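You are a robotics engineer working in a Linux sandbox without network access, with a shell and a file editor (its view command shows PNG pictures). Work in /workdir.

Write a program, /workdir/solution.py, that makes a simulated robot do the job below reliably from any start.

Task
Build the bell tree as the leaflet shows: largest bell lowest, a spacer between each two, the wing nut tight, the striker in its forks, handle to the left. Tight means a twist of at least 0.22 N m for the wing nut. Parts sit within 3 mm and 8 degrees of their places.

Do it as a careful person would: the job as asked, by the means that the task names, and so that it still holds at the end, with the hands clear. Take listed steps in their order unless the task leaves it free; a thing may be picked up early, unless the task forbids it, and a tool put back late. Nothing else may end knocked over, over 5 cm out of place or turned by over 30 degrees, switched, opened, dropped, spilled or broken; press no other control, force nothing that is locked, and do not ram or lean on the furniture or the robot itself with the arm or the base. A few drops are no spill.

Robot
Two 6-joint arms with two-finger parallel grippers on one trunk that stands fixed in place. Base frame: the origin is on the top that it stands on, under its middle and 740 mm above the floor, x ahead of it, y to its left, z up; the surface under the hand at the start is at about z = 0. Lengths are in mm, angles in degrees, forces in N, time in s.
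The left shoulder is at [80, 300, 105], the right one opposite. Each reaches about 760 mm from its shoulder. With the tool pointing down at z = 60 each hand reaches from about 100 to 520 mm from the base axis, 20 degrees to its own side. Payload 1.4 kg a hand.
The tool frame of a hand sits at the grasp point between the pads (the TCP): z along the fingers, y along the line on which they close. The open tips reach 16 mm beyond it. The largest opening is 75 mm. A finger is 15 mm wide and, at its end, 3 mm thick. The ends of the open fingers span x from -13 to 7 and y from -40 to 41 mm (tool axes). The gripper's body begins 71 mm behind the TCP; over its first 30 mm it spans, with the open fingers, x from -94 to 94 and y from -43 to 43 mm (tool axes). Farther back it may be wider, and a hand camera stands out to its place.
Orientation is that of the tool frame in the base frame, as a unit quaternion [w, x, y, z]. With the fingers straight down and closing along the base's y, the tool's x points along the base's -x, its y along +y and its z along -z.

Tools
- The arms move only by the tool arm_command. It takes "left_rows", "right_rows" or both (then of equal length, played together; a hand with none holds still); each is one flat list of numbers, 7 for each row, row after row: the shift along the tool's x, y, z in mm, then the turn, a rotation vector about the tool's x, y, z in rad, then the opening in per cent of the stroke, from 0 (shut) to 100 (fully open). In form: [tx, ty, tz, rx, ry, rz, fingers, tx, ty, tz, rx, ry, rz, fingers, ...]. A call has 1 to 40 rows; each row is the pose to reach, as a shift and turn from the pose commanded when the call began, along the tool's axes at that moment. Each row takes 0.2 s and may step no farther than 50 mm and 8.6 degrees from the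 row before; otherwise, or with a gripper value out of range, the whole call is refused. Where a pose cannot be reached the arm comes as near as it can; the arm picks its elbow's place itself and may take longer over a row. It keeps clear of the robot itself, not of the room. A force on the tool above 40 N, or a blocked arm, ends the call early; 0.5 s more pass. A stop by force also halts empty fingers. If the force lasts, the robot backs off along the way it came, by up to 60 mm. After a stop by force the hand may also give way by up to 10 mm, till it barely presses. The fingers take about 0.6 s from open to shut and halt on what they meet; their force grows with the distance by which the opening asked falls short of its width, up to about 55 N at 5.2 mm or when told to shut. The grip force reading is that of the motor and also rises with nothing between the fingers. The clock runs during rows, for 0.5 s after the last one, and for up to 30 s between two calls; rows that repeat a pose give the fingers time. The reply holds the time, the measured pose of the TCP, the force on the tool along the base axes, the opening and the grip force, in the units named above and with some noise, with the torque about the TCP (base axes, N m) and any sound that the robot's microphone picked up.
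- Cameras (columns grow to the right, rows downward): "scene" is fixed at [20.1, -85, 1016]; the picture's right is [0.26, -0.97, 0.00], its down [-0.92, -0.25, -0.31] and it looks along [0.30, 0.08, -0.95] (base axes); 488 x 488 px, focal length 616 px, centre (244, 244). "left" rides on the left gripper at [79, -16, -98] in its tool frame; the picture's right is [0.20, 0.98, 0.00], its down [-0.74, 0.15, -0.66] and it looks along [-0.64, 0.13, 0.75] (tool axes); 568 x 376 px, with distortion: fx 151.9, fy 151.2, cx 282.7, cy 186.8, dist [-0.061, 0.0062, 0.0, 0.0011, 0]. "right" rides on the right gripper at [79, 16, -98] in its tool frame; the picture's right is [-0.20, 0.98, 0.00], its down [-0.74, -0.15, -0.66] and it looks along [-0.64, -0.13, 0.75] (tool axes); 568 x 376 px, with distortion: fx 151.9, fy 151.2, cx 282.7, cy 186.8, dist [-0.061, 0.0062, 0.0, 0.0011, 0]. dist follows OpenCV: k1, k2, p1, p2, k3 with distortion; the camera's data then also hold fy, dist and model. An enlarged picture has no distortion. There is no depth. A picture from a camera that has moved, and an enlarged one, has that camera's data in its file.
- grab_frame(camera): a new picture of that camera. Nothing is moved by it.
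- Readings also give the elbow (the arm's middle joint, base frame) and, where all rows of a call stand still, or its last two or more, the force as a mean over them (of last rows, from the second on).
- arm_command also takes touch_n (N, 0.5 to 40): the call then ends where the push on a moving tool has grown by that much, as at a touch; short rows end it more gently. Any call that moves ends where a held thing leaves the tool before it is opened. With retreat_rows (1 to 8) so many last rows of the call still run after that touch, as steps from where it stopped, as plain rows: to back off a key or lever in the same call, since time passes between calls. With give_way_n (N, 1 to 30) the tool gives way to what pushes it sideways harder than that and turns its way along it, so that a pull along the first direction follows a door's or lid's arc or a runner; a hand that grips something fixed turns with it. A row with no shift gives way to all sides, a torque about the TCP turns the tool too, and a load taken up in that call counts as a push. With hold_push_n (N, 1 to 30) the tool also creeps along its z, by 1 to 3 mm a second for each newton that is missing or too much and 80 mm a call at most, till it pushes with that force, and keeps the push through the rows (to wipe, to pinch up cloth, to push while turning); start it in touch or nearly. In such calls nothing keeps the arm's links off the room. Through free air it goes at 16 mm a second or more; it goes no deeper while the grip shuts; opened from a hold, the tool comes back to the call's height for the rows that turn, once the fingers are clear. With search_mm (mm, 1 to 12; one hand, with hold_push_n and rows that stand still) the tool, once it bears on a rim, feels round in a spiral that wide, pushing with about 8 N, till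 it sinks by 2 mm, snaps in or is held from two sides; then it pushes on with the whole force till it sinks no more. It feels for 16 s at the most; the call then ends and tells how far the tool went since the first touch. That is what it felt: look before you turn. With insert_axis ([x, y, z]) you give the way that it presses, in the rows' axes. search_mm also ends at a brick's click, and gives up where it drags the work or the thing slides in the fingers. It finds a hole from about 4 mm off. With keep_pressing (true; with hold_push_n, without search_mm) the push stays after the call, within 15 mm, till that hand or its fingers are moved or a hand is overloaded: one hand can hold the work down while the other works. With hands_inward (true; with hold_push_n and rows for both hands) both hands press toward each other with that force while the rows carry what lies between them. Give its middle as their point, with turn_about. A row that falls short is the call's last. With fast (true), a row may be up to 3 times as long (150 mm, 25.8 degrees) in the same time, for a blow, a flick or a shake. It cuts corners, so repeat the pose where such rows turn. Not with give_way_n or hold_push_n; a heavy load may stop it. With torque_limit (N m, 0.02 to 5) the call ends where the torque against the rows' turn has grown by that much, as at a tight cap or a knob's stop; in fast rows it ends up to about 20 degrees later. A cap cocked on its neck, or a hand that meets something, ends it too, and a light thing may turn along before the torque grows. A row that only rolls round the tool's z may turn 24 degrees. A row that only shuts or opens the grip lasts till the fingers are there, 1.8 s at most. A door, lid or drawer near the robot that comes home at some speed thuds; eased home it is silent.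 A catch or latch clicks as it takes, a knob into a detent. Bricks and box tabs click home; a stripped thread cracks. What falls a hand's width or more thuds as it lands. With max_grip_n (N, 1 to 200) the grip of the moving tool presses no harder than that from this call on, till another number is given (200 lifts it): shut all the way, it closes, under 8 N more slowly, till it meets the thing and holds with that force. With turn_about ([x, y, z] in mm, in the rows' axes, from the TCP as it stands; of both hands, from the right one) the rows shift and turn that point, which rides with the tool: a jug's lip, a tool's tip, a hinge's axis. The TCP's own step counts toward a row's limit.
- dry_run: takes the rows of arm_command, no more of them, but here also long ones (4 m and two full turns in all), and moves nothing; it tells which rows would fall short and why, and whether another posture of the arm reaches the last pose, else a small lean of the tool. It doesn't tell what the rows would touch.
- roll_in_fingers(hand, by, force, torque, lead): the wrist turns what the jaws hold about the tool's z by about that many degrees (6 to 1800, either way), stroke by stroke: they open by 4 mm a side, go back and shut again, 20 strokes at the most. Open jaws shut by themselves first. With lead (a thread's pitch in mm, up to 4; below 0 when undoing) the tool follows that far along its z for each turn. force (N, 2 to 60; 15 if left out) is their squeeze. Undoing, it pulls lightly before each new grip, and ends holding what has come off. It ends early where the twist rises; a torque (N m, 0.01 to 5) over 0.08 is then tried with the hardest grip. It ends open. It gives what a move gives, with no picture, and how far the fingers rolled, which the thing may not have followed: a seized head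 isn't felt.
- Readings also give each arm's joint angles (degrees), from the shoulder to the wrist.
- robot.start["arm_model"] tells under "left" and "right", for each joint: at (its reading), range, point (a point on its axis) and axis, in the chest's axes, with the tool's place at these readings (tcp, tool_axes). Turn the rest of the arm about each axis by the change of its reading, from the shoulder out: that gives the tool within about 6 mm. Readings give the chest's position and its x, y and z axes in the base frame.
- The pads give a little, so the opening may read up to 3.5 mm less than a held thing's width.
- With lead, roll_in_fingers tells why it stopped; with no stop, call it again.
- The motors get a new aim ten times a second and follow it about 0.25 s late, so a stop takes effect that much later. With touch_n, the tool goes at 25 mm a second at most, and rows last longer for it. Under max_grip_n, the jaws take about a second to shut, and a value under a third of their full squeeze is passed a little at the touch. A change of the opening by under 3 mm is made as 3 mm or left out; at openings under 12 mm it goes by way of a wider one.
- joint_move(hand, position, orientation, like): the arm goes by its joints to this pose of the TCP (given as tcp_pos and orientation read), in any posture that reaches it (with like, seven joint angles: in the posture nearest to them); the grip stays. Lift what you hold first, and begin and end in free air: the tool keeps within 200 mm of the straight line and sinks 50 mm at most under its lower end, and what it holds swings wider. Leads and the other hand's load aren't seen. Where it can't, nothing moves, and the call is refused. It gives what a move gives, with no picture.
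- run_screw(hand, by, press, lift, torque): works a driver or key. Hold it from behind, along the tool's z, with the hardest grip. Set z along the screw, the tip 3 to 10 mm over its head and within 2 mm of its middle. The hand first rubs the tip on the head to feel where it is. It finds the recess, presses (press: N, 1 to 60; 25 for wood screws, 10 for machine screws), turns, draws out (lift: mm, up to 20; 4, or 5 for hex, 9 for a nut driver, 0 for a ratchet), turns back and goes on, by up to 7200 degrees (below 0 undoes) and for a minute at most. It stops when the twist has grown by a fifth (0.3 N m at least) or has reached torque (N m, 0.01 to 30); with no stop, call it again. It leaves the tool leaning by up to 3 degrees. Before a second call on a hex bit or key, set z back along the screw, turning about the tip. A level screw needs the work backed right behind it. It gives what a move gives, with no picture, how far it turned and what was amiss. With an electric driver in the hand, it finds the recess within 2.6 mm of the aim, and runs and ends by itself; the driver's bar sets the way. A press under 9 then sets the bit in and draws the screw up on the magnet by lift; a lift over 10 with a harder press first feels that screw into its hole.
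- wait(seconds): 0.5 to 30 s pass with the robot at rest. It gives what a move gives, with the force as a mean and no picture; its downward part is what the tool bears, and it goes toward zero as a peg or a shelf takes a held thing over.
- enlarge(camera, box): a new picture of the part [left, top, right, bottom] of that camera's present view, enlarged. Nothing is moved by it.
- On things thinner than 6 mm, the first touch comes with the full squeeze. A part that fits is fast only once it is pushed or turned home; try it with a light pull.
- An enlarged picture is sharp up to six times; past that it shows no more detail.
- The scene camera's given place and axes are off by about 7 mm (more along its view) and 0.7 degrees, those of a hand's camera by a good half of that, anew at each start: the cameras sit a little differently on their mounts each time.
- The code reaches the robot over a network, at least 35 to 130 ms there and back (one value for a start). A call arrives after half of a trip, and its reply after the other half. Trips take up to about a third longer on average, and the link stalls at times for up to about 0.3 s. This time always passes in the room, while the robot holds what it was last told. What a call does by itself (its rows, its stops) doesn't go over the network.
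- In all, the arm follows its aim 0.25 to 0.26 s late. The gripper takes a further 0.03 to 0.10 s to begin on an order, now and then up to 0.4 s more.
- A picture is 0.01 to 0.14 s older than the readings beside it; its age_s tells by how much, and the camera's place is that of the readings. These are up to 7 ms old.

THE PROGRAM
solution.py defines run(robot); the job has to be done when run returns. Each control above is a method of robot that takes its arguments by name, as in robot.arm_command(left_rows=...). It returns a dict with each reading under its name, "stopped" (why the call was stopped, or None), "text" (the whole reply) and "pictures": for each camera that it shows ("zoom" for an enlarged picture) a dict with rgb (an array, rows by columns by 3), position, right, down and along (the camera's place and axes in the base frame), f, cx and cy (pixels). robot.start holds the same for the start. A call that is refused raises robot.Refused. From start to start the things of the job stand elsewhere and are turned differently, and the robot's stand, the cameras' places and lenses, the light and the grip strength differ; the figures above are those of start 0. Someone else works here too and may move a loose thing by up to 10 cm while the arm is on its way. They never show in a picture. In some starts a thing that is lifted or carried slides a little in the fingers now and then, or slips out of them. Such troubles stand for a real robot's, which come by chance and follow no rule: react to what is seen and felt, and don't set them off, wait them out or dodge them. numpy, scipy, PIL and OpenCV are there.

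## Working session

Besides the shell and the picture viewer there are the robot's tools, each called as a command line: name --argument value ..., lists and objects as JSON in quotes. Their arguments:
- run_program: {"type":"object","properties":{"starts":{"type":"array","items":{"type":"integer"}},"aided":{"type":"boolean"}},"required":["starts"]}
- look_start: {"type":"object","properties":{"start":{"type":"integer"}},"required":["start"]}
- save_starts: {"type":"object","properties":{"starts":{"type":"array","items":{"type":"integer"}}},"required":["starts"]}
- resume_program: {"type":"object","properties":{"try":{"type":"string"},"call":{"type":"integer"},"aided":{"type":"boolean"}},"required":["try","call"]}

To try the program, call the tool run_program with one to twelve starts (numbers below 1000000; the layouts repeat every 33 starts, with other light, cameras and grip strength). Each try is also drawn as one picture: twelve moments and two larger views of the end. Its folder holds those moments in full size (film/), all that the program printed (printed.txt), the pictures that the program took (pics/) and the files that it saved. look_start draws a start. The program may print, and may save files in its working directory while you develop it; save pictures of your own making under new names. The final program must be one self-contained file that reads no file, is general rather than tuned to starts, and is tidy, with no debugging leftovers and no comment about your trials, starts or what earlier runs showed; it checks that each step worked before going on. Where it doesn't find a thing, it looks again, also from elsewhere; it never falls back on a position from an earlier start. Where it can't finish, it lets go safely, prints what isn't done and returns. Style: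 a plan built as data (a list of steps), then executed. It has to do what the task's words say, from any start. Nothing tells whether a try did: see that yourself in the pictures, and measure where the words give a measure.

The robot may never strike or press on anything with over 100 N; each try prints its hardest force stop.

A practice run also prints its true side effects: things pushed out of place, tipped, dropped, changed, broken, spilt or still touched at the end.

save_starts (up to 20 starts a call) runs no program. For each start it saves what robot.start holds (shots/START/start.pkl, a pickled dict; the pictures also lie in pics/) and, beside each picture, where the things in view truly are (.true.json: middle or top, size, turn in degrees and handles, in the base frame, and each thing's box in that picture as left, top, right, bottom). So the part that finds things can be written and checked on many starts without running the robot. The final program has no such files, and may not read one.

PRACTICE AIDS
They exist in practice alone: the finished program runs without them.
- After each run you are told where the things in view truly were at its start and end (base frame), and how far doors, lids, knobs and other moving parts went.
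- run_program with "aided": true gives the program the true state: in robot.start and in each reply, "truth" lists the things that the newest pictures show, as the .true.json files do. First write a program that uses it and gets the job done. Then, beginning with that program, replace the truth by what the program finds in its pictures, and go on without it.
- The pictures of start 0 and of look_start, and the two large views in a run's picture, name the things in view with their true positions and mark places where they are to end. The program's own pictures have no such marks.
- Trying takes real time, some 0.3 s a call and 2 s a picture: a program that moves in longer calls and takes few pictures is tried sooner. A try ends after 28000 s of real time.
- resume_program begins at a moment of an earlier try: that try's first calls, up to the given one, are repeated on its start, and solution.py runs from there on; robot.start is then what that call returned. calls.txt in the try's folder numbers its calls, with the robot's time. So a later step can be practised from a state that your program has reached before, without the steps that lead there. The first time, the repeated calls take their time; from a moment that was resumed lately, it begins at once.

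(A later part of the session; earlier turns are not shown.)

```bash
cd /workdir && cat src/i_bench.py src/j_ways.py src/z_run.py
```

```text
# ---------------------------------------------------------------- the bench: what is where, and the way there

KIT = [('bell', width) for width in BELL_WIDTHS] + [('spacer', 0)] * 5 + [('nut', 0), ('striker', 0)]
ROD_TIP = ROD + Z * ROD_TOP
STAND_MARKS = np.vstack([block((-85, 85), (-68, 68), [7]), block([0], [ROD[1]], (60, 120, ROD_TOP))])


def level(pose):
    return Pose([*pose.p[:2], 0], rot_z(pose.yaw))


def adjust(arm, sightings):
    """Fit an arm's errors to its sightings of the stand; gives the stand's pose and the worst misfit."""
    home = Pose([380, 290 * SIDE[arm.hand], 80], DOWN)
    at_home, mark = joints_for(arm.hand, home), ROD + Z * 120

    def misses(x):
        errors, stand = x[3:], Pose([*x[:2], 0], rot_z(x[2]))
        out = [errors / ERROR_SIZES, (true_pose(arm.hand, at_home, errors).p - home.p) / 4]
        for q, seen in sightings:
            found = true_pose(arm.hand, q, errors) @ seen
            out += [(found(mark) - stand(mark)) / 1.2, turn_of(found.R @ stand.R.T) / 0.3]
        return np.concatenate(out)

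    last = arm.place(sightings[-1][0]) @ sightings[-1][1]
    result = least_squares(misses, np.r_[last.p[:2], last.yaw, arm.errors])
    return result.x[3:], Pose([*result.x[:2], 0], rot_z(result.x[2])), np.abs(result.fun[len(ERROR_SIZES) + 3:]).max()


class Bench:
    def __init__(self, robot):
        self.robot = robot
        self.arms = [Arm(robot, hand) for hand in SIDE]
        self.posts = [p for arm in self.arms for p in (arm.pose.p, arm_base(arm.hand))]
        self.leaflet, self.stand, self.parts, self.fitted = None, None, [], []
        self.random = np.random.RandomState(0)

    def other(self, arm):
        return next(other for other in self.arms if other is not arm)

    def solids(self, but=None, rod=True):
        solids = self.stand.solids(rod) if self.stand else [solid(Pose(), (400, 0), (900, 900), (0, ROD_TOP))]
        solids += leaflet_solids(self.leaflet) if self.leaflet else []
        return solids + [body for part in self.parts + self.fitted
                         if part is not but and part not in self.stand.stack for body in part.solids()]

    def fence(self):
        return cv2.convexHull(np.float32(self.posts)[:, :2].copy())[:, 0]

    def space(self, arm, opening=None, but=None, load=(), other=None, rod=True):
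        opening = max(arm.opening, arm.asked_opening) if opening is None else opening
        return Space(arm, other or self.other(arm), self.solids(but, rod), self.fence(), opening, load)

    @contextlib.contextmanager
    def supposing(self, part, pose):
        before, part.pose = part.pose, pose
        yield
        part.pose = before

    def travel(self, arm, pose, within=None):
        goal = arm.solve(pose)
        load = carried(arm.held, arm.part.balls()) if arm.part else ()
        route = self.space(arm, load=load).route(goal) if joint_room(goal) > 0 else None
        if route is None:
            raise Trouble(f'the {arm.hand} arm finds no clear way')
        if not arm.follow([q for q in route[:-1] for _ in range(2)] + route[-1:], hold=2):
            raise Trouble(f'the {arm.hand} arm was stopped on its way')
        if within:
            arm.settle(pose, within)

    def park(self, arm):
        if pose_gap(arm.pose, parking(arm)) > 40:
            self.travel(arm, parking(arm))

    def look(self, arm, points, margin=1.15):
        return hide_robot(arm.look(points, margin), self.arms)

    def overview(self, arm):
        return hide_robot(arm.picture(), self.arms)

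    def clarity(self, arm, sees, pose, points):
        """How well the camera would show some points from a pose of the hand, from 0 to 1."""
        eye = pose(arm.mount.p)
        distance = np.linalg.norm(points - eye, axis=1)
        clear = sees(pose.inverse()(points)) & (eye[2] - points[:, 2] > 0.45 * distance * (points[:, 2] < 40))
        if self.leaflet:
            line = points[:, None] + (eye - points[:, None]) * np.array([0.1, 0.25, 0.45, 0.7])[:, None]
            clear &= gaps_to(np.array(leaflet_solids(self.leaflet)), line).min((1, 2)) > 0
        return clear * np.clip(1.6 - distance / 400, 0, 1)

    def vantage(self, arm, points, weights=None, used=()):
        """A pose from which the camera shows the points well and that is unlike those used, and its merit."""
        weights = np.ones(len(points)) if weights is None else weights
        weights = weights / weights.sum()
        space, sees, best = self.space(arm, other=parked(self.other(arm))), arm.sight(arm.opening), (None, 0.0)
        for target in points[self.random.choice(len(points), 400, p=weights)]:
            heading = bearing(target - arm_base(arm.hand)) + self.random.normal(0, 45)
            back, aside, height, lean = self.random.uniform([-40, -60, 110, 0], [260, 60, 300, 45])
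            pose = Pose([*target[:2], height] - rot_z(heading) @ [back, aside, 0], aim(heading, lean))
            q = arm.solve(pose)
            if joint_room(q) > 4 and space.room(q) > (25 if arm.calibrated else 50):
                novelty = min([size(q - before) for before in used] + [45]) / 45
                merit = self.clarity(arm, sees, pose, points) @ weights * (0.5 + 0.5 * novelty)
                best = max(best, (pose, merit), key=lambda choice: choice[1])
        return best

    def view_from(self, arm, points, used):
        pose, merit = self.vantage(arm, points, used=used)
        if merit < 0.15:
            raise Trouble(f'the {arm.hand} camera gets no view of the stand')
        self.park(self.other(arm))
        self.travel(arm, pose)
        used.append(arm.q)

    def raise_hands(self):
        for arm in self.arms:
            if arm.pose.p[2] < 220:
                path = arm.line(arm.pose, arm.pose.shifted(30 * Z)) or [arm.q]
                arm.follow(path + [path[-1] - [0, 28, 0, 0, 0, 0]])
            if not arm.follow([arm.solve(parking(arm))], hold=2):
                raise Trouble(f'the {arm.hand} arm does not come up')
            arm.grip(STROKE)

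    def find_leaflet(self, views):
        """Set the leaflet's pose from pictures of the hands and a new one of the scene."""
        shape = self.robot.start['pictures']['scene']['rgb'].shape
        scene = self.robot.enlarge(camera='scene', box=[0, 0, *shape[1::-1]])['pictures']['zoom']
        self.leaflet = guess_leaflet([hide_robot(View(scene), self.arms), *views]) or self.leaflet
        self.posts += list(self.leaflet(block((-210, 210), [-20], [0]))) if self.leaflet else []

    def fit_stand(self, arm, guesses, doubt):
        """The stand as an arm's camera shows it near one of some poses, or None."""
        shape = (self.stand or Stand(Pose())).shape()
        view = self.look(arm, np.vstack([pose(STAND_MARKS) for pose in guesses]), 1.1 + doubt / 100)
        if arm.part:
            view.hide((arm.pose @ arm.held)(arm.part.points), 4)
        fits, slack = [], [doubt] * 3 + [min(doubt / 6, 5)] * 3
        for guess in guesses:
            pose = slide_outline(view, shape[:1], guess, doubt * view.f / max(view.depth(guess.p), 100))
            pose = fit_outline([view], [piece for piece in shape if piece.layer < 3], pose, slack, anchor=(0, 0, 20),
                               reaches=(12, 8, 6, 4, 3)).pose
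            fits.append(fit_outline([view], shape, pose, slack, anchor=(0, 0, 20), reaches=(6, 4, 3, 2, 2)))
        best = max(fits, key=lambda fit: fit.count)
        return best if best.support > 0.66 and best.count > 60 and best.pose.tilt < 12 else None

    def sight_stand(self, arm):
        """The stand's pose as an arm sees it, where it was or anywhere in view; None if it is not seen."""
        fit = None
        for doubt in (10, 30) if arm.calibrated else (20, 60):
            fit = fit or self.stand and self.fit_stand(arm, [self.stand.pose], doubt)
        guess = None if fit else guess_stand(self.overview(arm))
        if guess:
            fit = self.fit_stand(arm, [guess @ Pose(R=rot_z(yaw)) for yaw in (-4, 4, 176, 184)], 20)
        if not fit:
            return None
        self.stand = self.stand or Stand(Pose())
        self.stand.pose = level(fit.pose)
        self.posts += list(self.stand.pose(STAND_MARKS[:4]))
        return fit.pose

    def find_stand(self):
        self.find_leaflet([self.overview(arm) for arm in self.arms])
        for inward, arm in itertools.product((30, 0, 55, -12), self.arms):
            pose = parking(arm).turned(rot_z(-inward * SIDE[arm.hand]), arm_base(arm.hand))
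            if self.space(arm).room_at(pose) > 30:
                self.travel(arm, pose)
                if self.leaflet is None:
                    self.find_leaflet([self.overview(arm)])
                found = self.sight_stand(arm)
                if found:
                    return
                self.park(arm)
        raise Trouble('the stand is not found')

    def calibrate(self, arm):
        """Learn where an arm's camera and fingers truly are, from its fingertips and five views of the stand."""
        sightings, used, tips = [], [], False
        while len(sightings) < 5 and len(used) < 11:
            self.view_from(arm, self.stand.pose(STAND_MARKS), used)
            tips = tips or arm.find_fingertips()
            seen = tips and self.sight_stand(arm)
            if seen:
                sightings.append((arm.q, arm.pose.inverse() @ seen))
                errors, pose, misfit = adjust(arm, sightings)
                if misfit > 5:
                    del sightings[:-1]
                else:
                    arm.errors, self.stand.pose = errors, pose
        arm.calibrated = len(sightings) >= 4

    def calibrate_arms(self):
        for arm in sorted(self.arms, key=lambda arm: -size(arm_base(arm.hand) - self.stand.pose.p)):
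            if not arm.calibrated:
                with contextlib.suppress(Trouble):
                    self.calibrate(arm)
        if not self.workers():
            raise Trouble('neither camera shows the stand well enough')

    def workers(self):
        return [arm for arm in self.arms if arm.calibrated]

    def inspect(self, arm, guesses, doubt):
        """Which of some guessed parts an arm's camera shows, up to doubt mm from its place, or None."""
        first = guesses[0]
        around = block(*[(-doubt, doubt)] * 2, [0])
        view = self.look(arm, (np.vstack([part.pose(part.points[::9]) for part in guesses])[:, None] + around).reshape(-1, 3))
        distance = size(first.pose(first.middle) - view.pose.p)
        for part in self.parts + self.fitted:
            if size(part.pose.p - first.pose.p) > 25 and size(part.pose(part.middle) - view.pose.p) < distance:
                view.hide(part.pose(part.points))
        return recognise(view, guesses, doubt)

    def missing(self):
        kit = list(KIT)
        for part in self.parts + self.fitted:
            if (part.kind, part.width) in kit:
                kit.remove((part.kind, part.width))
        return kit

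    def scan(self, arm):
        """Add to the known parts the missing ones that an arm's camera shows."""
        view = self.overview(arm)
        for piece in self.stand.shape():
            view.hide(self.stand.pose(piece.points), 3)
        if self.leaflet:
            view.hide(self.leaflet(LEAFLET_CORNERS), 1)
        for kind in ('bell', 'striker', 'spacer', 'nut'):
            for part in self.parts + self.fitted:
                view.hide(part.pose(part.points), 3)
            for guesses in guess_parts(view, kind)[:8 if kind != 'nut' else 4] if kind in dict(self.missing()) else []:
                part = self.inspect(arm, guesses, 12) if kind in dict(self.missing()) else None
                if part and all(size(part.pose(part.middle) - known.pose(known.middle)) > 17 for known in self.parts):
                    self.parts = [known for known in self.parts if kind == 'spacer' or str(known) != str(part)] + [part]
                    self.posts += [part.pose(end) for end in (part.points.min(0), part.points.max(0))]
        return view

    def survey(self, near=None, enough=None):
        """Look about from one place after another till no part is missing, beginning near a point."""
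        enough = enough or (lambda: not self.missing())
        cells = block(np.arange(80, 800, 40), np.arange(-620, 540, 40), [0])
        cells = cells[np.min([np.linalg.norm(cells - arm_base(hand), axis=1) for hand in SIDE], 0) < 760]
        if self.leaflet:
            local = self.leaflet.inverse()(cells)
            cells = cells[local[:, 1] < np.where(np.abs(local[:, 0]) < 220, 0, 130)]
        distance = np.linalg.norm(cells - (self.stand.pose.p if near is None else near), axis=1)
        weights = np.exp(-(distance / (380 if near is None else 120)) ** 2) + 0.01
        views, used = [], {arm: [] for arm in self.arms}
        while not enough() and len(views) < 14:
            arm, (pose, merit) = max(((arm, self.vantage(arm, cells, weights, used[arm])) for arm in self.workers()),
                                     key=lambda choice: choice[1][1])
            if pose is None:
                break
            self.park(self.other(arm))
            self.travel(arm, pose)
            used[arm].append(arm.q)
            views.append(self.scan(arm))
            weights = weights * (1 - 0.92 * self.clarity(arm, arm.sight(arm.opening), arm.pose, cells))
        return views


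def parking(arm):
    return Pose(arm_base(arm.hand) + [210, 0, 165], aim(0, 30))


def parked(arm):
    """The arm as it will stand when it is out of the way."""
    ghost = copy.copy(arm)
    ghost.q = arm.solve(parking(arm))
    return ghost


def fit_resting(view, coarse, part, doubt):
    """Fit a part that rests on the table up to doubt mm from its place, first in a coarser copy of the view."""
    middle, eye = part.pose(part.middle), view.pose.p
    outer = [piece for piece in part.shape if piece.layer == 0]
    start, reaches = part.pose, (4, 3, 2)
    if doubt:
        slid = slide_outline(coarse, outer, part.pose, doubt * coarse.f / view.depth(middle))(part.middle)
        start = part.pose.shifted(eye + (slid - eye) * (middle - eye)[2] / min((slid - eye)[2], -1.0) - middle)
        reaches = (14, 9, 6, 4, 2.5)
    tilt = 0.7 if part.upright else 3.0
    slack = 8, 8, 4, tilt, tilt, 0.01 if part.upright and part.kind in ('bell', 'spacer') else 15.0
    rough = fit_outline([coarse], part.shape, start, slack, anchor=part.middle, reaches=reaches)
    return fit_outline([view], part.shape, rough.pose, slack, start, part.middle, reaches=(5, 3, 2, 2))


def recognise(view, guesses, doubt):
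    """The guessed part whose outline a picture shows best, at its fitted pose; None if it shows none."""
    first = guesses[0]
    span = size(np.ptp(view.project(first.pose(first.points)), axis=0))
    coarse = view.shrunk(max(span / (110 if first.kind in ('nut', 'spacer') else 250), 1))
    if first.kind == 'nut':
        guesses, doubt = guess_nut(view, first.pose(first.middle), doubt + 6), 0
    best, best_merit = None, 0.0
    for part in guesses:
        fit = fit_resting(view, coarse, part, doubt)
        whole = view.within(view.project(fit.pose(part.points))).mean()
        pieces = sum(fit.shares.values()) / max(len(fit.shares), 1 if part.kind in ('bell', 'spacer') else 3)
        lifted = abs(fit.pose(part.middle)[2] - part.pose(part.middle)[2])
        merit = (fit.support + pieces) / 2 * min(fit.count / 25, 1) * whole - lifted / 80
        if merit > best_merit:
            best, best_merit = part.at(fit.pose), merit
        if merit > 0.9:
            break
    return best if best_merit > 0.66 else None
# ---------------------------------------------------------------- ways to take a part and to bring it somewhere

HOVER = 45.0
NUT_START = 174.0
STRIKER_PLACE = np.array([-7.5, FORK_Y, FORK_FLOOR + 2.5])
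PAD = np.array([(x, 0, z) for z in np.arange(-8, 16.1, 0.5) for x in np.linspace(5, -6.1 - 0.89 * (16 - z), 24)])


def pinch(point, depth, heading, lean):
    """The tool's pose with a point between the middles of the pads, and their lowest corner depth mm under it."""
    R = aim(heading, lean)
    pad = PAD @ R.T
    chord = pad[np.abs(pad[:, 2] - pad[:, 2].min() - depth) < 0.5]
    return Pose(point - (chord.min(0) + chord.max(0)) / 2, R)


def heading_of(tool):
    return bearing(tool.R[:, 1]) - 90


class Grasp:
    """A way for an arm to take a part: by a point of it where it has some width, at a turn from its own direction."""

    def __init__(self, arm, point, depth, width, turned, lean):
        self.arm, self.point, self.depth, self.width, self.turned, self.lean = arm, point, depth, width, turned, lean
        self.opening = width + 19

    def pose(self, part):
        facing = part.pose.yaw if part.upright else bearing(part.pose.R[:, 2])
        return pinch(part.pose(self.point), self.depth, facing + self.turned, self.lean)

    def held(self, part):
        return self.pose(part).inverse() @ part.pose


def all_grasps(arm, part):
    turns, leans = (0, 180), (-30, -15, 0, 15, 25, 30, 35, 40, 45, 50, 55)
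    if part.kind == 'striker':
        holds, leans = [(x * X, 5.5, 15 if x < -45 else 5) for x in (-76, -58, 0, 15, 62)], (-25, -10, 5, 20, 35)
    elif not part.upright:
        holds, leans = [(16.5 * Z, 6.5, 42) if part.kind == 'nut' else (5 * Z, 5, 19)], (-40, -32, 34, 42)
    elif part.kind == 'nut':
        holds = [(5.5 * Z, 3.5, 2 * HUB_RADIUS)]
    else:
        holds, turns = [((part.neck + 4.5) * Z, 3, 2 * SPACER_RADIUS)], range(0, 360, 15)
    return [Grasp(arm, *hold, turned, lean) for hold in holds for turned in turns for lean in leans]


def on_rod(stand, part, held, heading, height):
    """The tool's pose, at a heading, with the part that it holds round the rod and its seat at a height."""
    tool = Pose(ROD + Z * (height - part.seat)) @ held.inverse()
    return stand @ tool.turned(rot_z(heading - stand.yaw - heading_of(tool)), ROD)


def in_forks(stand, held, roll, above=0.0):
    return stand @ Pose(STRIKER_PLACE + above * Z, rot_x(roll)) @ held.inverse()


def ease(space, poses, least=5.0):
    """How well an arm can take some poses, by the room and by the joints' freedom; None where it cannot."""
    room, spare = 14.0, 18.0
    for pose in poses:
        room = min(room, space.room_at(pose))
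        if room < least:
            return None
        spare = min(spare, joint_room(space.arm.solve(pose)))
    return room + 0.5 * spare


def best_of(choices):
    """The best of some (merit, choice), leaving out those without a merit; (None, None) if none is left."""
    return max((pair for pair in choices if pair[0] is not None), key=lambda pair: pair[0], default=(None, None))


def longest_run(values, good):
    runs = [list(run) for passes, run in itertools.groupby(values, good) if passes]
    return max(runs, key=len, default=[])


class Planner:
    """Chooses grasps and places by the room that the arms have. Nothing moves here."""

    def __init__(self, bench):
        self.bench = bench
        self.failures = []

    def space(self, arm, opening, **options):
        return self.bench.space(arm, opening, other=parked(self.bench.other(arm)), **options)

    def headings(self, arm, step):
        outward = bearing(self.bench.stand.pose(ROD) - arm_base(arm.hand))
        return outward + step * np.arange(-(100 // step), 100 // step + 1)

    def grasps(self, part):
        """The grasps for which there is room, with their merits, the best first."""
        found, others = [], np.array(self.bench.solids(but=part))
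        for arm in self.bench.workers():
            spaces = {}
            for grasp in all_grasps(arm, part):
                if grasp.opening not in spaces:
                    spaces[grasp.opening] = self.space(arm, grasp.opening, but=part)
                pose = grasp.pose(part)
                merit = ease(spaces[grasp.opening], [pose, pose.shifted(HOVER * Z), pose.shifted(HOVER / 2 * Z)])
                if merit is not None:
                    sight = np.linspace(pose(arm.mount.p) + HOVER * Z, part.pose(grasp.point), 9)
                    merit += min(gaps_to(others, sight).min(), 8)
                    merit -= max(size(pose.p - arm_base(arm.hand)) - 450, 0) / 50
                    merit -= sum(8 * np.exp(-(pose_gap(pose, failed) / 30) ** 2) for failed in self.failures)
                    found.append((merit, grasp))
        return sorted(found, key=lambda pair: -pair[0])

    def rod_way(self, arm, part, held, opening):
        """The merit and (heading, drop) of the best way to let a held part down the rod."""
        stand = self.bench.stand
        tight, roomy = self.space(arm, opening - 19, but=part), self.space(arm, opening, but=part, rod=False)

        def poses(heading, drop):
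            heights = stand.level() + drop, ROD_TOP + part.seat + 22, (stand.level() + ROD_TOP) / 2
            return [on_rod(stand.pose, part, held, heading, height) for height in heights]

        headings = self.headings(arm, 10)
        for drop in (2, 6, 10, 15, 20, 26):
            merit, heading = best_of((ease(roomy, poses(heading, drop)), heading) for heading in headings
                                     if tight.room_at(poses(heading, drop)[0]) > 3.5)
            if merit is not None:
                return merit - 0.4 * drop, (heading, drop)
        return None, None

    def nut_way(self, arm, part, held, opening):
        """The merit and (first heading, last heading) of the best way to start a held nut on the thread."""
        space, stand = self.space(arm, opening, but=part, rod=False), self.bench.stand.pose
        arc = longest_run(self.headings(arm, 10), lambda heading: ease(
            space, [on_rod(stand, part, held, heading, height) for height in (NUT_START - 8, ROD_TOP + 22)]))
        return (min(len(arc), 11) * 2.0, (arc[-1], max(arc[0], arc[-1] - 120))) if len(arc) > 5 else (None, None)

    def fork_way(self, arm, part, held, opening):
        """The merit and the roll of the best way to lay the held striker in its forks."""
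        space, stand = self.space(arm, opening - 9, but=part), self.bench.stand.pose
        ways = [(ease(space, [in_forks(stand, held, roll, above) for above in (0, 20, HOVER)]), roll)
                for roll in range(-50, 51, 10)]
        return best_of((merit and merit - abs(roll) / 10, roll) for merit, roll in ways)

    def way(self, arm, part, held, opening):
        return {'nut': self.nut_way, 'striker': self.fork_way}.get(part.kind, self.rod_way)(arm, part, held, opening)

    def direct(self, part, known):
        """The merit and the best grasp with which a part can go straight to its place; known keeps the ways."""
        choices = []
        for merit, grasp in self.grasps(part) if part.upright else []:
            key = grasp.arm, grasp.lean, grasp.point[0], grasp.turned * (part.kind == 'striker')
            if key not in known:
                known[key] = self.way(grasp.arm, part, grasp.held(part), grasp.opening)[0]
            choices.append((known[key] and merit + known[key], grasp))
        return best_of(choices)

    def free_spots(self, part):
        """Free spots of the table, those first that are handy to the arm that is nearest to the stand."""
        bench = self.bench
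        spots = block(np.arange(120, 620, 30), np.arange(-480, 481, 30), [10])
        room = gaps_to(np.array(bench.solids(but=part) + ROBOT_SOLIDS), spots).min(1) - max(part.width, 40) / 2
        foot = min((arm_base(arm.hand) for arm in bench.workers()), key=lambda foot: size(foot - bench.stand.pose(ROD)))
        merit = (np.minimum(room, 50) - np.abs(np.linalg.norm((spots - foot)[:, :2], axis=1) - 330) / 3
                 - np.linalg.norm(spots - part.pose.p, axis=1) / 10)
        usable = (room > 18) & (inside_by(bench.fence(), spots[:, :2]) > 15)
        return spots[usable][np.argsort(-merit[usable])]

    def table_ways(self, arm, part, held, opening):
        """The tool's poses at which a held part can be set down upright, with the part as it will then rest."""
        space = self.space(arm, opening, but=part, load=carried(held, part.balls()))
        leans = sorted(range(-42, 56, 2), key=lambda lean: Pose(R=aim(0, lean) @ held.R).tilt)
        leans = [lean for lean in leans if Pose(R=aim(0, lean) @ held.R).tilt < (1.5 if part.upright else 17)] or leans[:1]
        for spot in self.free_spots(part)[:60:2]:
            for aside in (0, 45, -45, 90, -90):
                for lean in leans[::3]:
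                    R = aim(bearing(spot - arm_base(arm.hand)) + aside, lean) @ held.R
                    tool = part.resting(spot, R).pose @ held.inverse()
                    tool = tool.shifted(max(1.5 - tool(PAD)[:, 2].min(), 0) * Z)
                    if Pose(R=R).tilt < 20 and ease(space, [tool, tool.shifted(HOVER * Z)], 8):
                        yield tool, part.resting(spot, swing(R[:, 2], Z) @ R)
                        break

    def table_way(self, arm, part, held, opening, known):
        """Where to set a held part down so that it can then go straight to its place: (tool's pose, part) or None."""
        for tool, lying in itertools.islice(self.table_ways(arm, part, held, opening), 25):
            with self.bench.supposing(part, lying.pose):
                if self.direct(part, known)[1]:
                    return tool, lying
        return None

    def detour(self, part, known):
        """A grasp and a way to set a part down where it can be taken better; (None, None) if there is none."""
        tried = set()
        for _, grasp in self.grasps(part):
            key = grasp.arm, grasp.lean, grasp.point[0], grasp.turned * (part.kind == 'striker' or not part.upright)
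            if key not in tried and len(tried) < 12:
                tried.add(key)
                way = self.table_way(grasp.arm, part, grasp.held(part), grasp.opening, known)
                if way:
                    return grasp, way
        return None, None

    def drag_way(self, bell):
        """An arm, its pose with the shut fingertips in a far bell's bore, and the shift that brings the bell nearer."""
        ways = []
        for arm in self.bench.workers():
            space = self.space(arm, 0, but=bell)
            outward = bearing(bell.pose.p - arm_base(arm.hand))
            others = np.array(self.bench.solids(but=bell))
            for lean, roll in itertools.product((45, 50, 55, 60, 65, 70), (-90, -60, -45, 45, 60, 90)):
                R = aim(outward, lean) @ rot_z(roll)
                tip = np.vstack([finger_section(0, side, 16) for side in (1, -1)]) @ R.T
                tool = Pose(bell.pose(bell.top * Z) - tip[tip[:, 2] < tip[:, 2].min() + 1.5].mean(0), R)
                for aside, length in itertools.product((0, 25, -25, 50, -50), (80, 55)):
                    shift = rot_z(outward + aside) @ X * -length
                    path = bell.pose(10 * Z) + np.linspace(0, 1, 5)[:, None] * shift
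                    if gaps_to(others, path).min() > bell.width / 2 + 4:
                        merit = ease(space, [tool, tool.shifted(25 * Z), tool.shifted(shift)])
                        ways.append((merit and merit - lean / 5 + length * cos(aside) / 10, (arm, tool, shift)))
        return best_of(ways)[1]

    def turning_way(self):
        """The arm, its lean and its range of headings that give the longest strokes at the nut."""
        ways, nut = [], self.bench.stand.pose(ROD + Z * (THREAD_FOOT + 8))
        for arm, lean in itertools.product(self.bench.workers(), (25, 30, 35, 40, 45, 50)):
            space = self.space(arm, 62, but=self.bench.fitted[-1], rod=False)
            arc = longest_run(self.headings(arm, 4), lambda heading: ease(
                space, [pinch(nut + Z * rise, 5, heading, lean) for rise in (0, 8)], 8))
            if arc:
                ways.append((min(arc[-1] - arc[0], 116) - abs(lean - 30) / 4, (arm, lean, arc[0], arc[-1])))
        return best_of(ways)[1]


def run(robot):
    bench = Bench(robot)
    bench.raise_hands()
    bench.find_stand()
    bench.calibrate_arms()
    bench.find_leaflet(bench.survey())
```

```bash
cd /workdir && cat dev/build.sh dev/hooks.py dev/watch.py dev/tplan.py dev/rec.py dev/lib.py dev/ed.py dev/p.sh; cat dev/exp.py
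```

```text
#!/bin/bash
# build.sh [final]: concatenate the sources into solution.py
cd /workdir
python3 - "$1" <<'P'
import glob,sys,re
s='\n\n\n'.join(open(f).read().strip('\n') for f in sorted(glob.glob('src/*.py')))+'\n'
if sys.argv[1]!='final':
    s+='\n\n# ==== development hooks\nimport sys, time, pickle, os\nnp.set_printoptions(precision=1, suppress=True, linewidth=200)\n'+open('dev/hooks.py').read().replace("exec(open('/workdir/dev/watch.py').read())",open('dev/watch.py').read())
open('solution.py','w').write(s); compile(s,'solution.py','exec'); print(s.count('\n'),'lines')
P
class Proxy:
    def __init__(s,r): s._r=r; s.n=0; s.t=0; s.start=r.start; s.Refused=r.Refused; s.truth={}
    def __getattr__(s,name):
        f=getattr(s._r,name)
        def g(**k):
            out=f(**k); s.n+=1; s.t=out.get('t',s.t) or s.t
            if out.get('stopped'): log('STOP',out['stopped'][:110])
            for l in out['text'].split('\n'):
                if any(w in l.lower() for w in ('sound','thud','crack','click','short','could not','cannot')) and not l.startswith('stopped'): log('TEXT',l[:160])
            if out.get('truth'): s.truth=out['truth']
            return out
        return g
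P=None; NPIC=[0]; DEPTH=[0]
LOG=open('log.txt','w',buffering=1)
def log(*a): print('%d %.0fs'%(P.n,P.t),' '*DEPTH[0]+' '.join(fmt(x) for x in a),file=LOG)
def fmt(x):
    if isinstance(x,Pose): return '<%s y%.0f t%.0f>'%(x.p,x.yaw,x.tilt)
    if isinstance(x,Part): return '%s%s'%(x,fmt(x.pose))
    if isinstance(x,Arm): return x.hand
    if isinstance(x,Fit): return 'fit%s %.2f/%d'%(fmt(x.pose),x.support,x.count)
    if isinstance(x,float): return '%.2f'%x
    if isinstance(x,(list,tuple)): return '['+' '.join(fmt(y) for y in x[:4])+('..' if len(x)>4 else '')+']'
    if isinstance(x,View): return 'view'
    return str(x)[:90]
def draw(view,pieces,pose,im=None):
    if im is None:
        im=view.rgb[:,:,::-1].copy(); im[view.hidden>0]=im[view.hidden>0]*0.8+[50,0,50]; im=im.clip(0,255).astype(np.uint8).copy()
    for piece,_,u,n in trace(view,pieces,pose):
        off,st=edge_offsets(view,piece.edge,u,n,2)
        for a,o,t in zip(u,off,st): cv2.circle(im,tuple(int(round(v)) for v in a),1,(0,255,0) if t>.03 and abs(o)<1.2 else (0,0,255),-1)
    return im
FITS=[]
_fit_outline=fit_outline
def fit_outline(views,pieces,*a,**k):
    f=_fit_outline(views,pieces,*a,**k); FITS.append((views,pieces,f)); return f
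def flush(tag):
    by={}
    for views,pieces,f in FITS:
        for v in views:
            key=(id(v),pieces[0].edge,len(pieces[0].points)//50)
            if key not in by or f.support*min(f.count,25)+.5*(len(pieces)-len(by[key][1]))>=by[key][2].support*min(by[key][2].count,25)-.3: by[key]=(v,pieces,f)
    ims={}
    for (i,_,_),(v,pieces,f) in by.items():
        first=i not in ims; ims[i]=draw(v,pieces,f.pose,ims.get(i)); cv2.putText(ims[i],'%.2f/%d'%(f.support,f.count),(5,370-(0 if first else 16)),0,.5,(0,0,255))
    for im in ims.values(): NPIC[0]+=1; cv2.imwrite('d%04d_%03d_%s.jpg'%(P.n,NPIC[0],tag),im)
    out=['%.2f/%d'%(f.support,f.count) for v,p,f in by.values()]; FITS.clear(); return ' '.join(out)
def watch(owner,name,enter=False,args=True):
    f=getattr(owner,name,None) if owner else globals().get(name)
    if f is None: return
    def g(*a,**k):
        t=time.process_time(); shown=[x for x in a[1 if owner else 0:] if not isinstance(x,Bench)] if args else []
        if enter: log('>',name,*shown)
        DEPTH[0]+=1
        try: r=f(*a,**k)
        except Trouble as e: DEPTH[0]-=1; log('TROUBLE in',name,e,flush(name)); raise
        DEPTH[0]-=1; dt=time.process_time()-t
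        if not enter or r is not None or FITS: log(name,*([] if enter else shown),'->',r,flush(name),'cpu %.0f'%dt if dt>2 else '')
        return r
    if owner: setattr(owner,name,g)
    else: globals()[name]=g
exec(open('/workdir/dev/watch.py').read())
_run=run
def run(robot):
    global P
    P=Proxy(robot); t=time.process_time()
    try: _run(P)
    finally: log('END cpu %.0f'%(time.process_time()-t))
for n in ('fit_stand','inspect'): watch(Bench,n,args=False)
for n in ('calibrate','find_stand','scan'): watch(Bench,n,True)
watch(Arm,'find_fingertips'); watch(None,'guess_leaflet',args=False); watch(None,'guess_stand'); watch(None,'adjust',args=False)
_survey=Bench.survey
def survey(s,*a,**k):
    r=_survey(s,*a,**k); log('SURVEY',len(r),'missing',s.missing(),'stand',s.stand.pose)
    for i,v in enumerate(r): cv2.imwrite('d%04d_over%d.jpg'%(P.n,i),draw(v,[],Pose()))
    pickle.dump([pp(p) for p in s.parts],open('survey.pkl','wb'))
    return r
Bench.survey=survey
def pv(v): return dict(rgb=v.rgb.astype(np.uint8),p=v.pose.p,R=v.pose.R,f=v.f,c=v.centre,hidden=v.hidden)
def pp(p): return (p.kind,p.width,p.pose.p,p.pose.R)
_recognise=recognise
def recognise(view,guesses,reach):
    r=_recognise(view,guesses,reach)
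    pickle.dump(dict(view=pv(view),guesses=[pp(g) for g in guesses],reach=reach,out=r and pp(r)),open('rec%04d.pkl'%P.n,'wb')); return r
import sys; sys.path.insert(0,'/workdir/dev')
from rec import *
import time
class Rb:
    def __init__(s,k): s.start=pickle.load(open(f'/workdir/shots/{k}/start.pkl','rb'))
def bench(k):
    b=Bench(Rb(k))
    for a in b.arms: a.calibrated=True; a.q=a.solve(parking(a))
    for t in things(k):
        P=Pose(t['centre'][:2]+[0],rot_z(t['yaw']))
        if t['name']=='leaflet': b.leaflet=P@Pose([0,-96.5,0]); b.posts+=list(b.leaflet(block((-210, 210), [-20], [0]))); continue
        if 'stand' in t['name']: b.stand=Stand(P); b.posts+=list(P(STAND_MARKS[:4])); continue
        kind=t['name'].split()[-1]; p=Part(kind,P,int(t['size'][0]) if kind=='bell' else 0)
        p=p.resting(P.p,P.R@rot_x(90) if kind=='nut' and t['tilt']>45 else P.R); b.parts.append(p)
        b.posts += [p.pose(end) for end in (p.points.min(0), p.points.max(0))]
    return b
if __name__=='__main__':
  for k in map(int,sys.argv[1:]):
    b=bench(k); pl=Planner(b); out=[]; t0=time.process_time()
    order=[x for w in BELL_WIDTHS for x in (('bell',w),('spacer',0))][:-1]+[('nut',0),('striker',0)]
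    for kind,w in order:
        c=[p for p in b.parts if (p.kind,p.width)==(kind,w)]; s=kind[:3] if not w else str(w)
        if not c:
            if kind in('bell','spacer'): p=Part(kind,Pose(),w); b.stand.stack.append(p); b.fitted.append(p)
            out.append(s+'?'); continue
        known={}; g=None
        for p in c:
            m,g=pl.direct(p,known)
            if g: break
        if not g:
            p=c[0]; g,way=pl.detour(p,known)
            if g: s+='[%s%d>%d,%d]'%(g.arm.hand[0],g.lean,*way[1].pose.p[:2]); p.pose=way[1].pose
            elif kind=='bell':
                d=pl.drag_way(p)
                if d: s+='[drag%.0f]'%size(d[2]); p.pose=p.pose.shifted(d[2])
            m,g=pl.direct(p,known)
            if not g and kind=='bell':
                g,way=pl.detour(p,known)
                if g: s+='[%s%d>%d,%d]'%(g.arm.hand[0],g.lean,*way[1].pose.p[:2]); p.pose=way[1].pose; m,g=pl.direct(p,known)
        if g:
            w_=pl.way(g.arm,p,g.held(p),g.opening)[1]
            s+=':%s%d'%(g.arm.hand[0],g.lean)+(('d%d'%w_[1] if w_[1]>2 else '') if kind in('bell','spacer') else 'a%d'%(w_[0]-w_[1]) if kind=='nut' else 'x%dr%d'%(g.point[0],w_))
        else: s+=':FAIL'
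        b.parts.remove(p); b.fitted.append(p)
        if kind in('bell','spacer'): b.stand.stack.append(p)
        if kind=='nut':
            p.pose=b.stand.pose@Pose(ROD+Z*166); t=pl.turning_way(); s+=' turn:%s%d/%d'%(t[0].hand[0],t[1],t[3]-t[2]) if t else ' turn:FAIL'
        out.append(s)
    print(k,' '.join(out),'%.0fs'%(time.process_time()-t0),flush=True)
from lib import *
def uv(d):
    v=View({'rgb':d['rgb'],'f':d['f'],'cx':d['c'][0]+.5,'cy':d['c'][1]+.5},Pose(d['p'],d['R'])); v.hidden=d['hidden']; return v
def up(t): return Part(t[0],Pose(t[2],t[3]),t[1])
def things(k):
    th={}
    for c in ('scene','left','right'):
        for t in json.load(open(f'/workdir/shots/{k%33}/pics/000_{c}.true.json'))['things']: th[(t['name'],tuple(t['centre']))]=t
    return list(th.values())
def recs(run,kind):
    for f in sorted(glob.glob(f'/workdir/runs/{run}_start*/rec*.pkl')):
        d=pickle.load(open(f,'rb'))
        if d['guesses'][0][0]!=kind: continue
        k=int(f.split('start')[1].split('/')[0]); g=[up(t) for t in d['guesses']]; m=g[0].pose(g[0].middle)
        t=min(things(k),key=lambda t:size(np.array(t['centre'][:2])-m[:2])+(0 if kind in t['name'] and 'stand' not in t['name'] else 30))
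        yield '%d/%s'%(k,f[-7:-4]),uv(d['view']),g,d['reach'],t,(kind in t['name'] and size(np.array(t['centre'][:2])-m[:2])<70)
import glob,sys,pickle,json
sys.path.insert(0,'/workdir/dev')
for _f in sorted(glob.glob('/workdir/src/*.py')): exec(compile(open(_f).read(),_f,'exec'))
from mont import mont
np.set_printoptions(precision=2,suppress=True,linewidth=170)
def draw(view,pieces,pose,s=2,im=None,col=(0,0,255),crop=False):
    if im is None:
        im=view.rgb[:,:,::-1].copy(); im[view.hidden>0]=im[view.hidden>0]*0.8+[50,0,50]
        im=cv2.resize(im.clip(0,255).astype(np.uint8),None,fx=s,fy=s,interpolation=cv2.INTER_CUBIC)
    allp=[]
    for piece,P,u,n in trace(view,pieces,pose):
        off,st=edge_offsets(view,piece.edge,u,n,2); allp.append(u)
        for a,o,t in zip(u,off,st): cv2.circle(im,tuple(int(v) for v in (a+.5)*s),1,(0,255,0) if t>.03 and abs(o)<1.2 else col,-1)
    if crop and allp:
        u=np.vstack(allp)*s; a=np.maximum(u.min(0)-20,0).astype(int); b=(u.max(0)+20).astype(int); im=im[a[1]:b[1],a[0]:b[0]]
    return im
def sub(f,a,b):
    f='/workdir/src/'+f if not f.startswith(('dev','/')) else f
    s=open(f).read(); assert s.count(a)==1,(f,a,s.count(a)); open(f,'w').write(s.replace(a,b))
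def cut(f,a,b,new):
    """replace from the start of a up to (not including) b; b=None: to the end"""
    f='/workdir/src/'+f if not f.startswith(('dev','/')) else f
    s=open(f).read(); assert s.count(a)==1,(f,a,s.count(a)); i=s.index(a); j=len(s) if b is None else s.index(b,i+1); open(f,'w').write(s[:i]+new+s[j:])
#!/bin/bash
# print the latest run's output
d=$(ls -d /workdir/runs/* | tail -1); echo $d; cat $d/printed.txt
import sys; sys.path.insert(0,'/workdir/dev')
from lib import *
import time
def calibrate(arms, sightings, stand):
    n=len(ERROR_SIZES); hands=[a.hand for a in arms]; top=ROD+Z*120
    def misses(x):
        place=Pose([x[-3],x[-2],0],rot_z(x[-1])); out=[x[:-3]/np.tile(ERROR_SIZES,len(arms))]
        for i,hand in enumerate(hands):
            home=Pose([380,290*SIDE[hand],80],DOWN); out.append((true_pose(hand,joints_for(hand,home),x[i*n:i*n+n]).p-home.p)/4)
        for hand,q,seen in sightings:
            i=hands.index(hand); got=true_pose(hand,q,x[i*n:i*n+n])@seen
            out+=[(got(top)-place(top))/1.2,turn_of(got.R@place.R.T)/0.3]
        return np.concatenate(out)
    r=least_squares(misses,np.r_[np.concatenate([a.errors for a in arms]),stand.pose.p[:2],stand.pose.yaw])
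    for i,a in enumerate(arms): a.errors=r.x[i*n:i*n+n]
    stand.pose=Pose([*r.x[-3:-1],0],rot_z(r.x[-1]))
    return np.abs(r.fun[n*len(arms):]).max()
class W:
    def __init__(s,robot,k=0):
        if 'left' not in robot.start.get('pictures',{}) or 'right' not in robot.start['pictures']:
            st=pickle.load(open(f'/workdir/shots/{k}/start.pkl','rb')); now=robot.wait(seconds=0.5); robot.start=st
        else: now=robot.start
        s.robot=robot; s.arms={h:Arm(robot,h) for h in SIDE}; s.n=0; s.parts=[]; s.sight=[]
        for a in s.arms.values(): a.read(now)
        th={}
        for c in ('scene','left','right'):
            for t in json.load(open(f'/workdir/shots/{k}/pics/000_{c}.true.json'))['things']: th[(t['name'],tuple(t['centre']))]=t
        s.other=[]
        for t in th.values():
            P=Pose(t['centre'][:2]+[0],rot_z(t['yaw']))
            if t['name']=='leaflet': s.leaflet=P@Pose([0,-96.5,0])
            elif 'stand' in t['name']: s.stand=Stand(P)
            elif 'bell' in t['name']: s.parts.append(Part('bell',P,int(t['size'][0])))
            elif t['name']=='spacer': s.parts.append(Part('spacer',P))
            elif t['name']=='wing nut' and t['tilt']<5: s.parts.append(Part('nut',P))
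            else: s.other.append((t,solid(P,(0,0),np.array(t['size'][:2])/2+2,(0,21))))
    def solids(s,but=None,rod=True): return s.stand.solids(rod)+leaflet_solids(s.leaflet)+[x for p in s.parts if p is not but for x in p.solids()]+[o for t,o in s.other]
    def space(s,arm,but=None,rod=True,opening=None,load=()):
        return Space(arm,[a for a in s.arms.values() if a is not arm][0],s.solids(but,rod),arm.asked_opening if opening is None else opening,load)
    def travel(s,arm,pose,but=None,load=(),within=None):
        r=s.space(arm,but,load=load).route(arm.solve(pose))
        if r is None: raise Trouble('no route')
        arm.follow(r,hold=2)
        if within: return arm.settle(pose,within)
    def save(s,tag,im): s.n+=1; cv2.imwrite(f'{s.n:03d}_{tag}.png',im)
    def keep(s,name): pickle.dump(dict(arms={h:(a.errors,a.mount.p,a.friction.state,a.sent,a.way,a.asked_opening) for h,a in s.arms.items()},stand=(s.stand.pose.p,s.stand.pose.R),stack=[(p.kind,p.width) for p in s.stand.stack],parts=[(p.kind,p.width,p.pose.p,p.pose.R) for p in s.parts],held=(s.held.p,s.held.R) if hasattr(s,'held') else None),open(name,'wb'))
    def restore(s,name):
        d=pickle.load(open(name,'rb'))
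        for h,a in s.arms.items(): a.errors,a.mount.p,a.friction.state,a.sent,a.way,a.asked_opening=d['arms'][h]
        s.stand.pose=Pose(*d['stand']); s.stand.stack=[Part(k,Pose(),w) for k,w in d['stack']]; s.parts=[Part(k,Pose(p,R),w) for k,w,p,R in d['parts']]
        if d['held']: s.held=Pose(*d['held'])
    def stand_fit(s,arm,rough):
        S=s.stand.shape(); T=s.stand.pose
        v=arm.mask_gripper(arm.look(T(np.vstack([S[0].points[::20],ROD+Z*178])),1.5 if rough else 1.15))
        fits=[]
        for d in ([(0,0),(4,0),(-4,0),(0,15),(0,-15)] if rough else [(0,0)]):
            p=T.turned(rot_z(d[0]),T.p).shifted(d[1]*v.pose.R[:,2])
            p=slide_outline(v,S[:1],p,45 if rough else 12,3)
            f=fit_outline([v],S[:-1],p,[15,15,15,3,3,3],anchor=(0,0,20),reaches=(12,8,6,4,3))
            p=f.pose
            fits.append(fit_outline([v],S,p,[15,15,15,3,3,3],anchor=(0,0,20),reaches=(6,4,3,2,2,2)))
        f=max(fits,key=lambda f:f.count); s.save('stand',draw(v,S,f.pose,2))
        return f,v
    def calib(s,arm,n=5):
        rs=np.random.RandomState(2); sees=arm.sight(75); T=s.stand.pose; used=[]
        keys=T(np.vstack([block((-85,85),(-68,68),(7,)),[ROD+Z*z for z in (60,120,178)]]))
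        for i in range(n):
            sp=s.space(arm); c=[]; out=bearing(T.p-arm_base(arm.hand))
            for _ in range(300):
                h=out+rs.uniform(-55,55); pose=Pose(T(ROD)+Z*rs.uniform(130,300)-rot_z(h)@[rs.uniform(10,220),rs.uniform(-40,40),0],aim(h,rs.uniform(0,45))); q=arm.solve(pose)
                if joint_room(q)<4 or sp.room(q)<(60 if i==0 else 40): continue
                vis=sees(pose.inverse()(keys)).mean(); dist=size(pose(arm.mount.p)-T.p)
                c.append((vis*3-dist/200+min([size(q-u) for u in used]+[45])/30,pose,q,vis,dist))
            _,pose,q,vis,dist=max(c,key=lambda x:x[0]); used.append(q)
            s.travel(arm,pose)
            if i==0: print('tips',arm.find_fingertips(),arm.mount.p)
            f,v=s.stand_fit(arm,i<1)
            if f.support>0.7: s.sight.append((arm.hand,arm.q,arm.pose.inverse()@f.pose))
            top=ROD+Z*178
            print(arm.hand,q.round(),'vis %.2f d %d sup %.2f %d'%(vis,dist,f.support,f.count),'pred err',f.pose(top)-s.stand.pose(top),turn_of(f.pose.R@s.stand.pose.R.T),end=' ')
            print('res %.1f'%calibrate(list(s.arms.values()),s.sight,s.stand)); T=s.stand.pose
        print(arm.errors,s.stand.pose.p,s.stand.pose.yaw)
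    def park(s,arm):
        h=20*SIDE[arm.hand]; s.travel(arm,Pose(arm_base(arm.hand)*[1,1,0]+rot_z(h)@[230,0,190],aim(h,25)))
    def part_fit(s,arm,part,tag='part',slack=(8,8,6,.5,.5,.01),slide=60):
        v=arm.mask_gripper(arm.look(part.pose(np.vstack([part.points,part.points*[1,1,0]+[14,14,0],part.points*[1,1,0]-[14,14,0]])),1.25))
        p=slide_outline(v,[x for x in part.shape if x.layer==0],part.pose,slide,3) if slide else part.pose
        p=Pose(p.p,part.pose.R)
        slack=list(slack); slack[5]=4 if part.kind=='nut' else slack[5]
        f=fit_outline([v],part.shape,p,slack,prior=part.pose,anchor=(0,0,part.top-5),reaches=(16,10,6,4,2.5,2,2))
        s.save(tag,draw(v,part.shape,f.pose,2)); return f,v
def grasp_pose(part,heading,lean,up=1.5):
    R=aim(heading,lean); corner=part.pose([0,0,part.neck+up])+rot_z(heading)@[1.0,0,0]
    return Pose(corner-R@[5,0,16],R)
def pick(w,arm,part,heading,lean,force=None):
    arm.asked_opening=40
    g=grasp_pose(part,heading,lean); w.travel(arm,g.shifted(Z*45),within=3)
    f,v=w.part_fit(arm,part); print('seen',f.pose.p-part.pose.p,'sup %.2f'%f.support); part.pose=Pose(f.pose.p,rot_z(f.pose.yaw))
    g=grasp_pose(part,heading,lean); arm.go(g.shifted(Z*3),within=1.2); 
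    f,v=w.part_fit(arm,part,slide=10); print('seen2',f.pose.p-part.pose.p,'sup %.2f'%f.support); part.pose=Pose(f.pose.p,rot_z(f.pose.yaw))
    g=grasp_pose(part,heading,lean); arm.settle(g,1.0,3); print('at',arm.pose(TIP)-g(TIP))
    arm.friction.doubt(.5)
    arm.grip(0,**({'max_grip_n':force} if force else {})); print('grip',arm.opening,arm.reply[arm.hand+'_grip_force'],arm.pose(TIP)-g(TIP))
    held=arm.pose.inverse()@part.pose
    arm.go(g.shifted(Z*50)); part.pose=arm.pose@held
    f,v=w.part_fit(arm,part,'held',slack=(3,3,3,4,4,.01),slide=0); print('held',f.pose([0,0,part.top-5])-part.pose([0,0,part.top-5]),'tilt',turn_of(f.pose.R@part.pose.R.T),'sup %.2f'%f.support,arm.opening)
    w.parts.remove(part)
    return arm.pose.inverse()@f.pose
def tr(arm,name):
    return [(t['centre'],t['tilt'],t['yaw']) for t in (arm.robot.enlarge(camera='scene',box=[100,100,400,400]).get('truth') or []) if name in t['name']]
def thread(w,arm,part,held,heading,drop=10):
    T=w.stand.pose; load=carried(held,part.balls())
    def at(z): return T@Pose(ROD+Z*(z-part.seat),rot_z(heading-T.yaw))@Pose(R=rot_z(-bearing((held.inverse().R)[:,2])))@held.inverse()
    high=ROD_TOP+part.seat+22
    w.travel(arm,at(high),load=load,within=3)
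    S=w.stand.shape(); v=arm.mask_gripper(arm.look(T(np.vstack([S[0].points[::20],ROD+Z*178])),1.1))
    z=arm.mask_gripper(arm.look(np.vstack([T(ROD+Z*150),(arm.pose@held)(part.points)]),1.1))
    f=fit_outline([z],part.shape,arm.pose@held,(2,2,2,3,3,.01),anchor=(0,0,part.top-5),reaches=(8,4,2.5,2,2)); h2=arm.pose.inverse()@f.pose
    print('held change',h2([0,0,part.top-5])-held([0,0,part.top-5]),turn_of(h2.R@held.R.T),'sup %.2f'%f.support); held=h2; im=draw(z,part.shape,f.pose,2)
    for u in (v,z): u.hide(f.pose(part.points),2)
    g=fit_outline([v,z],S,T,[4,4,3,.6,.6,.6],anchor=(0,0,90),reaches=(14,8,5,3,2,2))
    print('stand',g.pose(ROD+Z*178)-T(ROD+Z*178),turn_of(g.pose.R@T.R.T),'sup %.2f'%g.support,'rod %.2f'%g.shares.get(S[-1] if not w.stand.stack else [p for p in S if p.layer==20][0],0))
    w.save('rod',draw(z,S,g.pose,2,im)); w.save('stand',draw(v,S,g.pose,2)); T=g.pose
    arm.go(at(ROD_TOP+5),within=1.0); print('above',arm.pose(TIP)-at(ROD_TOP+5)(TIP),arm.reply[arm.hand+'_ft_force'])
    for zz in (ROD_TOP-3,ROD_TOP-12,(ROD_TOP+w.stand.level())/2,w.stand.level()+drop):
        arm.go(at(zz),pace=8,free=False); e=arm.pose(TIP)-at(zz)(TIP); print('  z',zz,e,arm.reply[arm.hand+'_ft_force'],arm.reply['stopped'],arm.opening)
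        if zz<ROD_TOP-10 and e[2]>6: print('STUCK'); return False
    w.save('down',draw(arm.look((arm.pose@held)(part.points),1.3),[],T,1))
    arm.grip(34); print(arm.reply['text'].split('\n')[-3:])
    w.stand.stack.append(part)
    p=arm.pose; back=Pose(p.p-rot_z(heading)@[35,0,0]+Z*25,p.R); arm.go(back); return True
def truth(arm,name,box=[100,100,400,400]):
    return [(t['centre'],t['tilt'],t['yaw'],t['foot_top_z']) for t in (arm.robot.enlarge(camera='scene',box=box).get('truth') or []) if name in t['name']]
def say(arm,tag=''):
    r=arm.reply; print(tag,'F',r[arm.hand+'_ft_force'],'M',r[arm.hand+'_moment'],'op',arm.opening,r['stopped'],[l for l in r['text'].split('\n') if 'sound' in l.lower() or 'hear' in l.lower()])
```

```bash
cd /workdir && (python3 dev/tplan.py $(seq 0 32) > dev/tplan.out 2>&1 &) ; ls start0/pics runs | tail -20
```

```text
022_start0
022_start1
022_start13
022_start18
022_start21
022_start25
022_start27
022_start28
022_start3
022_start30
022_start31
022_start4

start0/pics:
000_left.json
000_left.png
000_right.json
000_right.png
000_scene.json
000_scene.png
```

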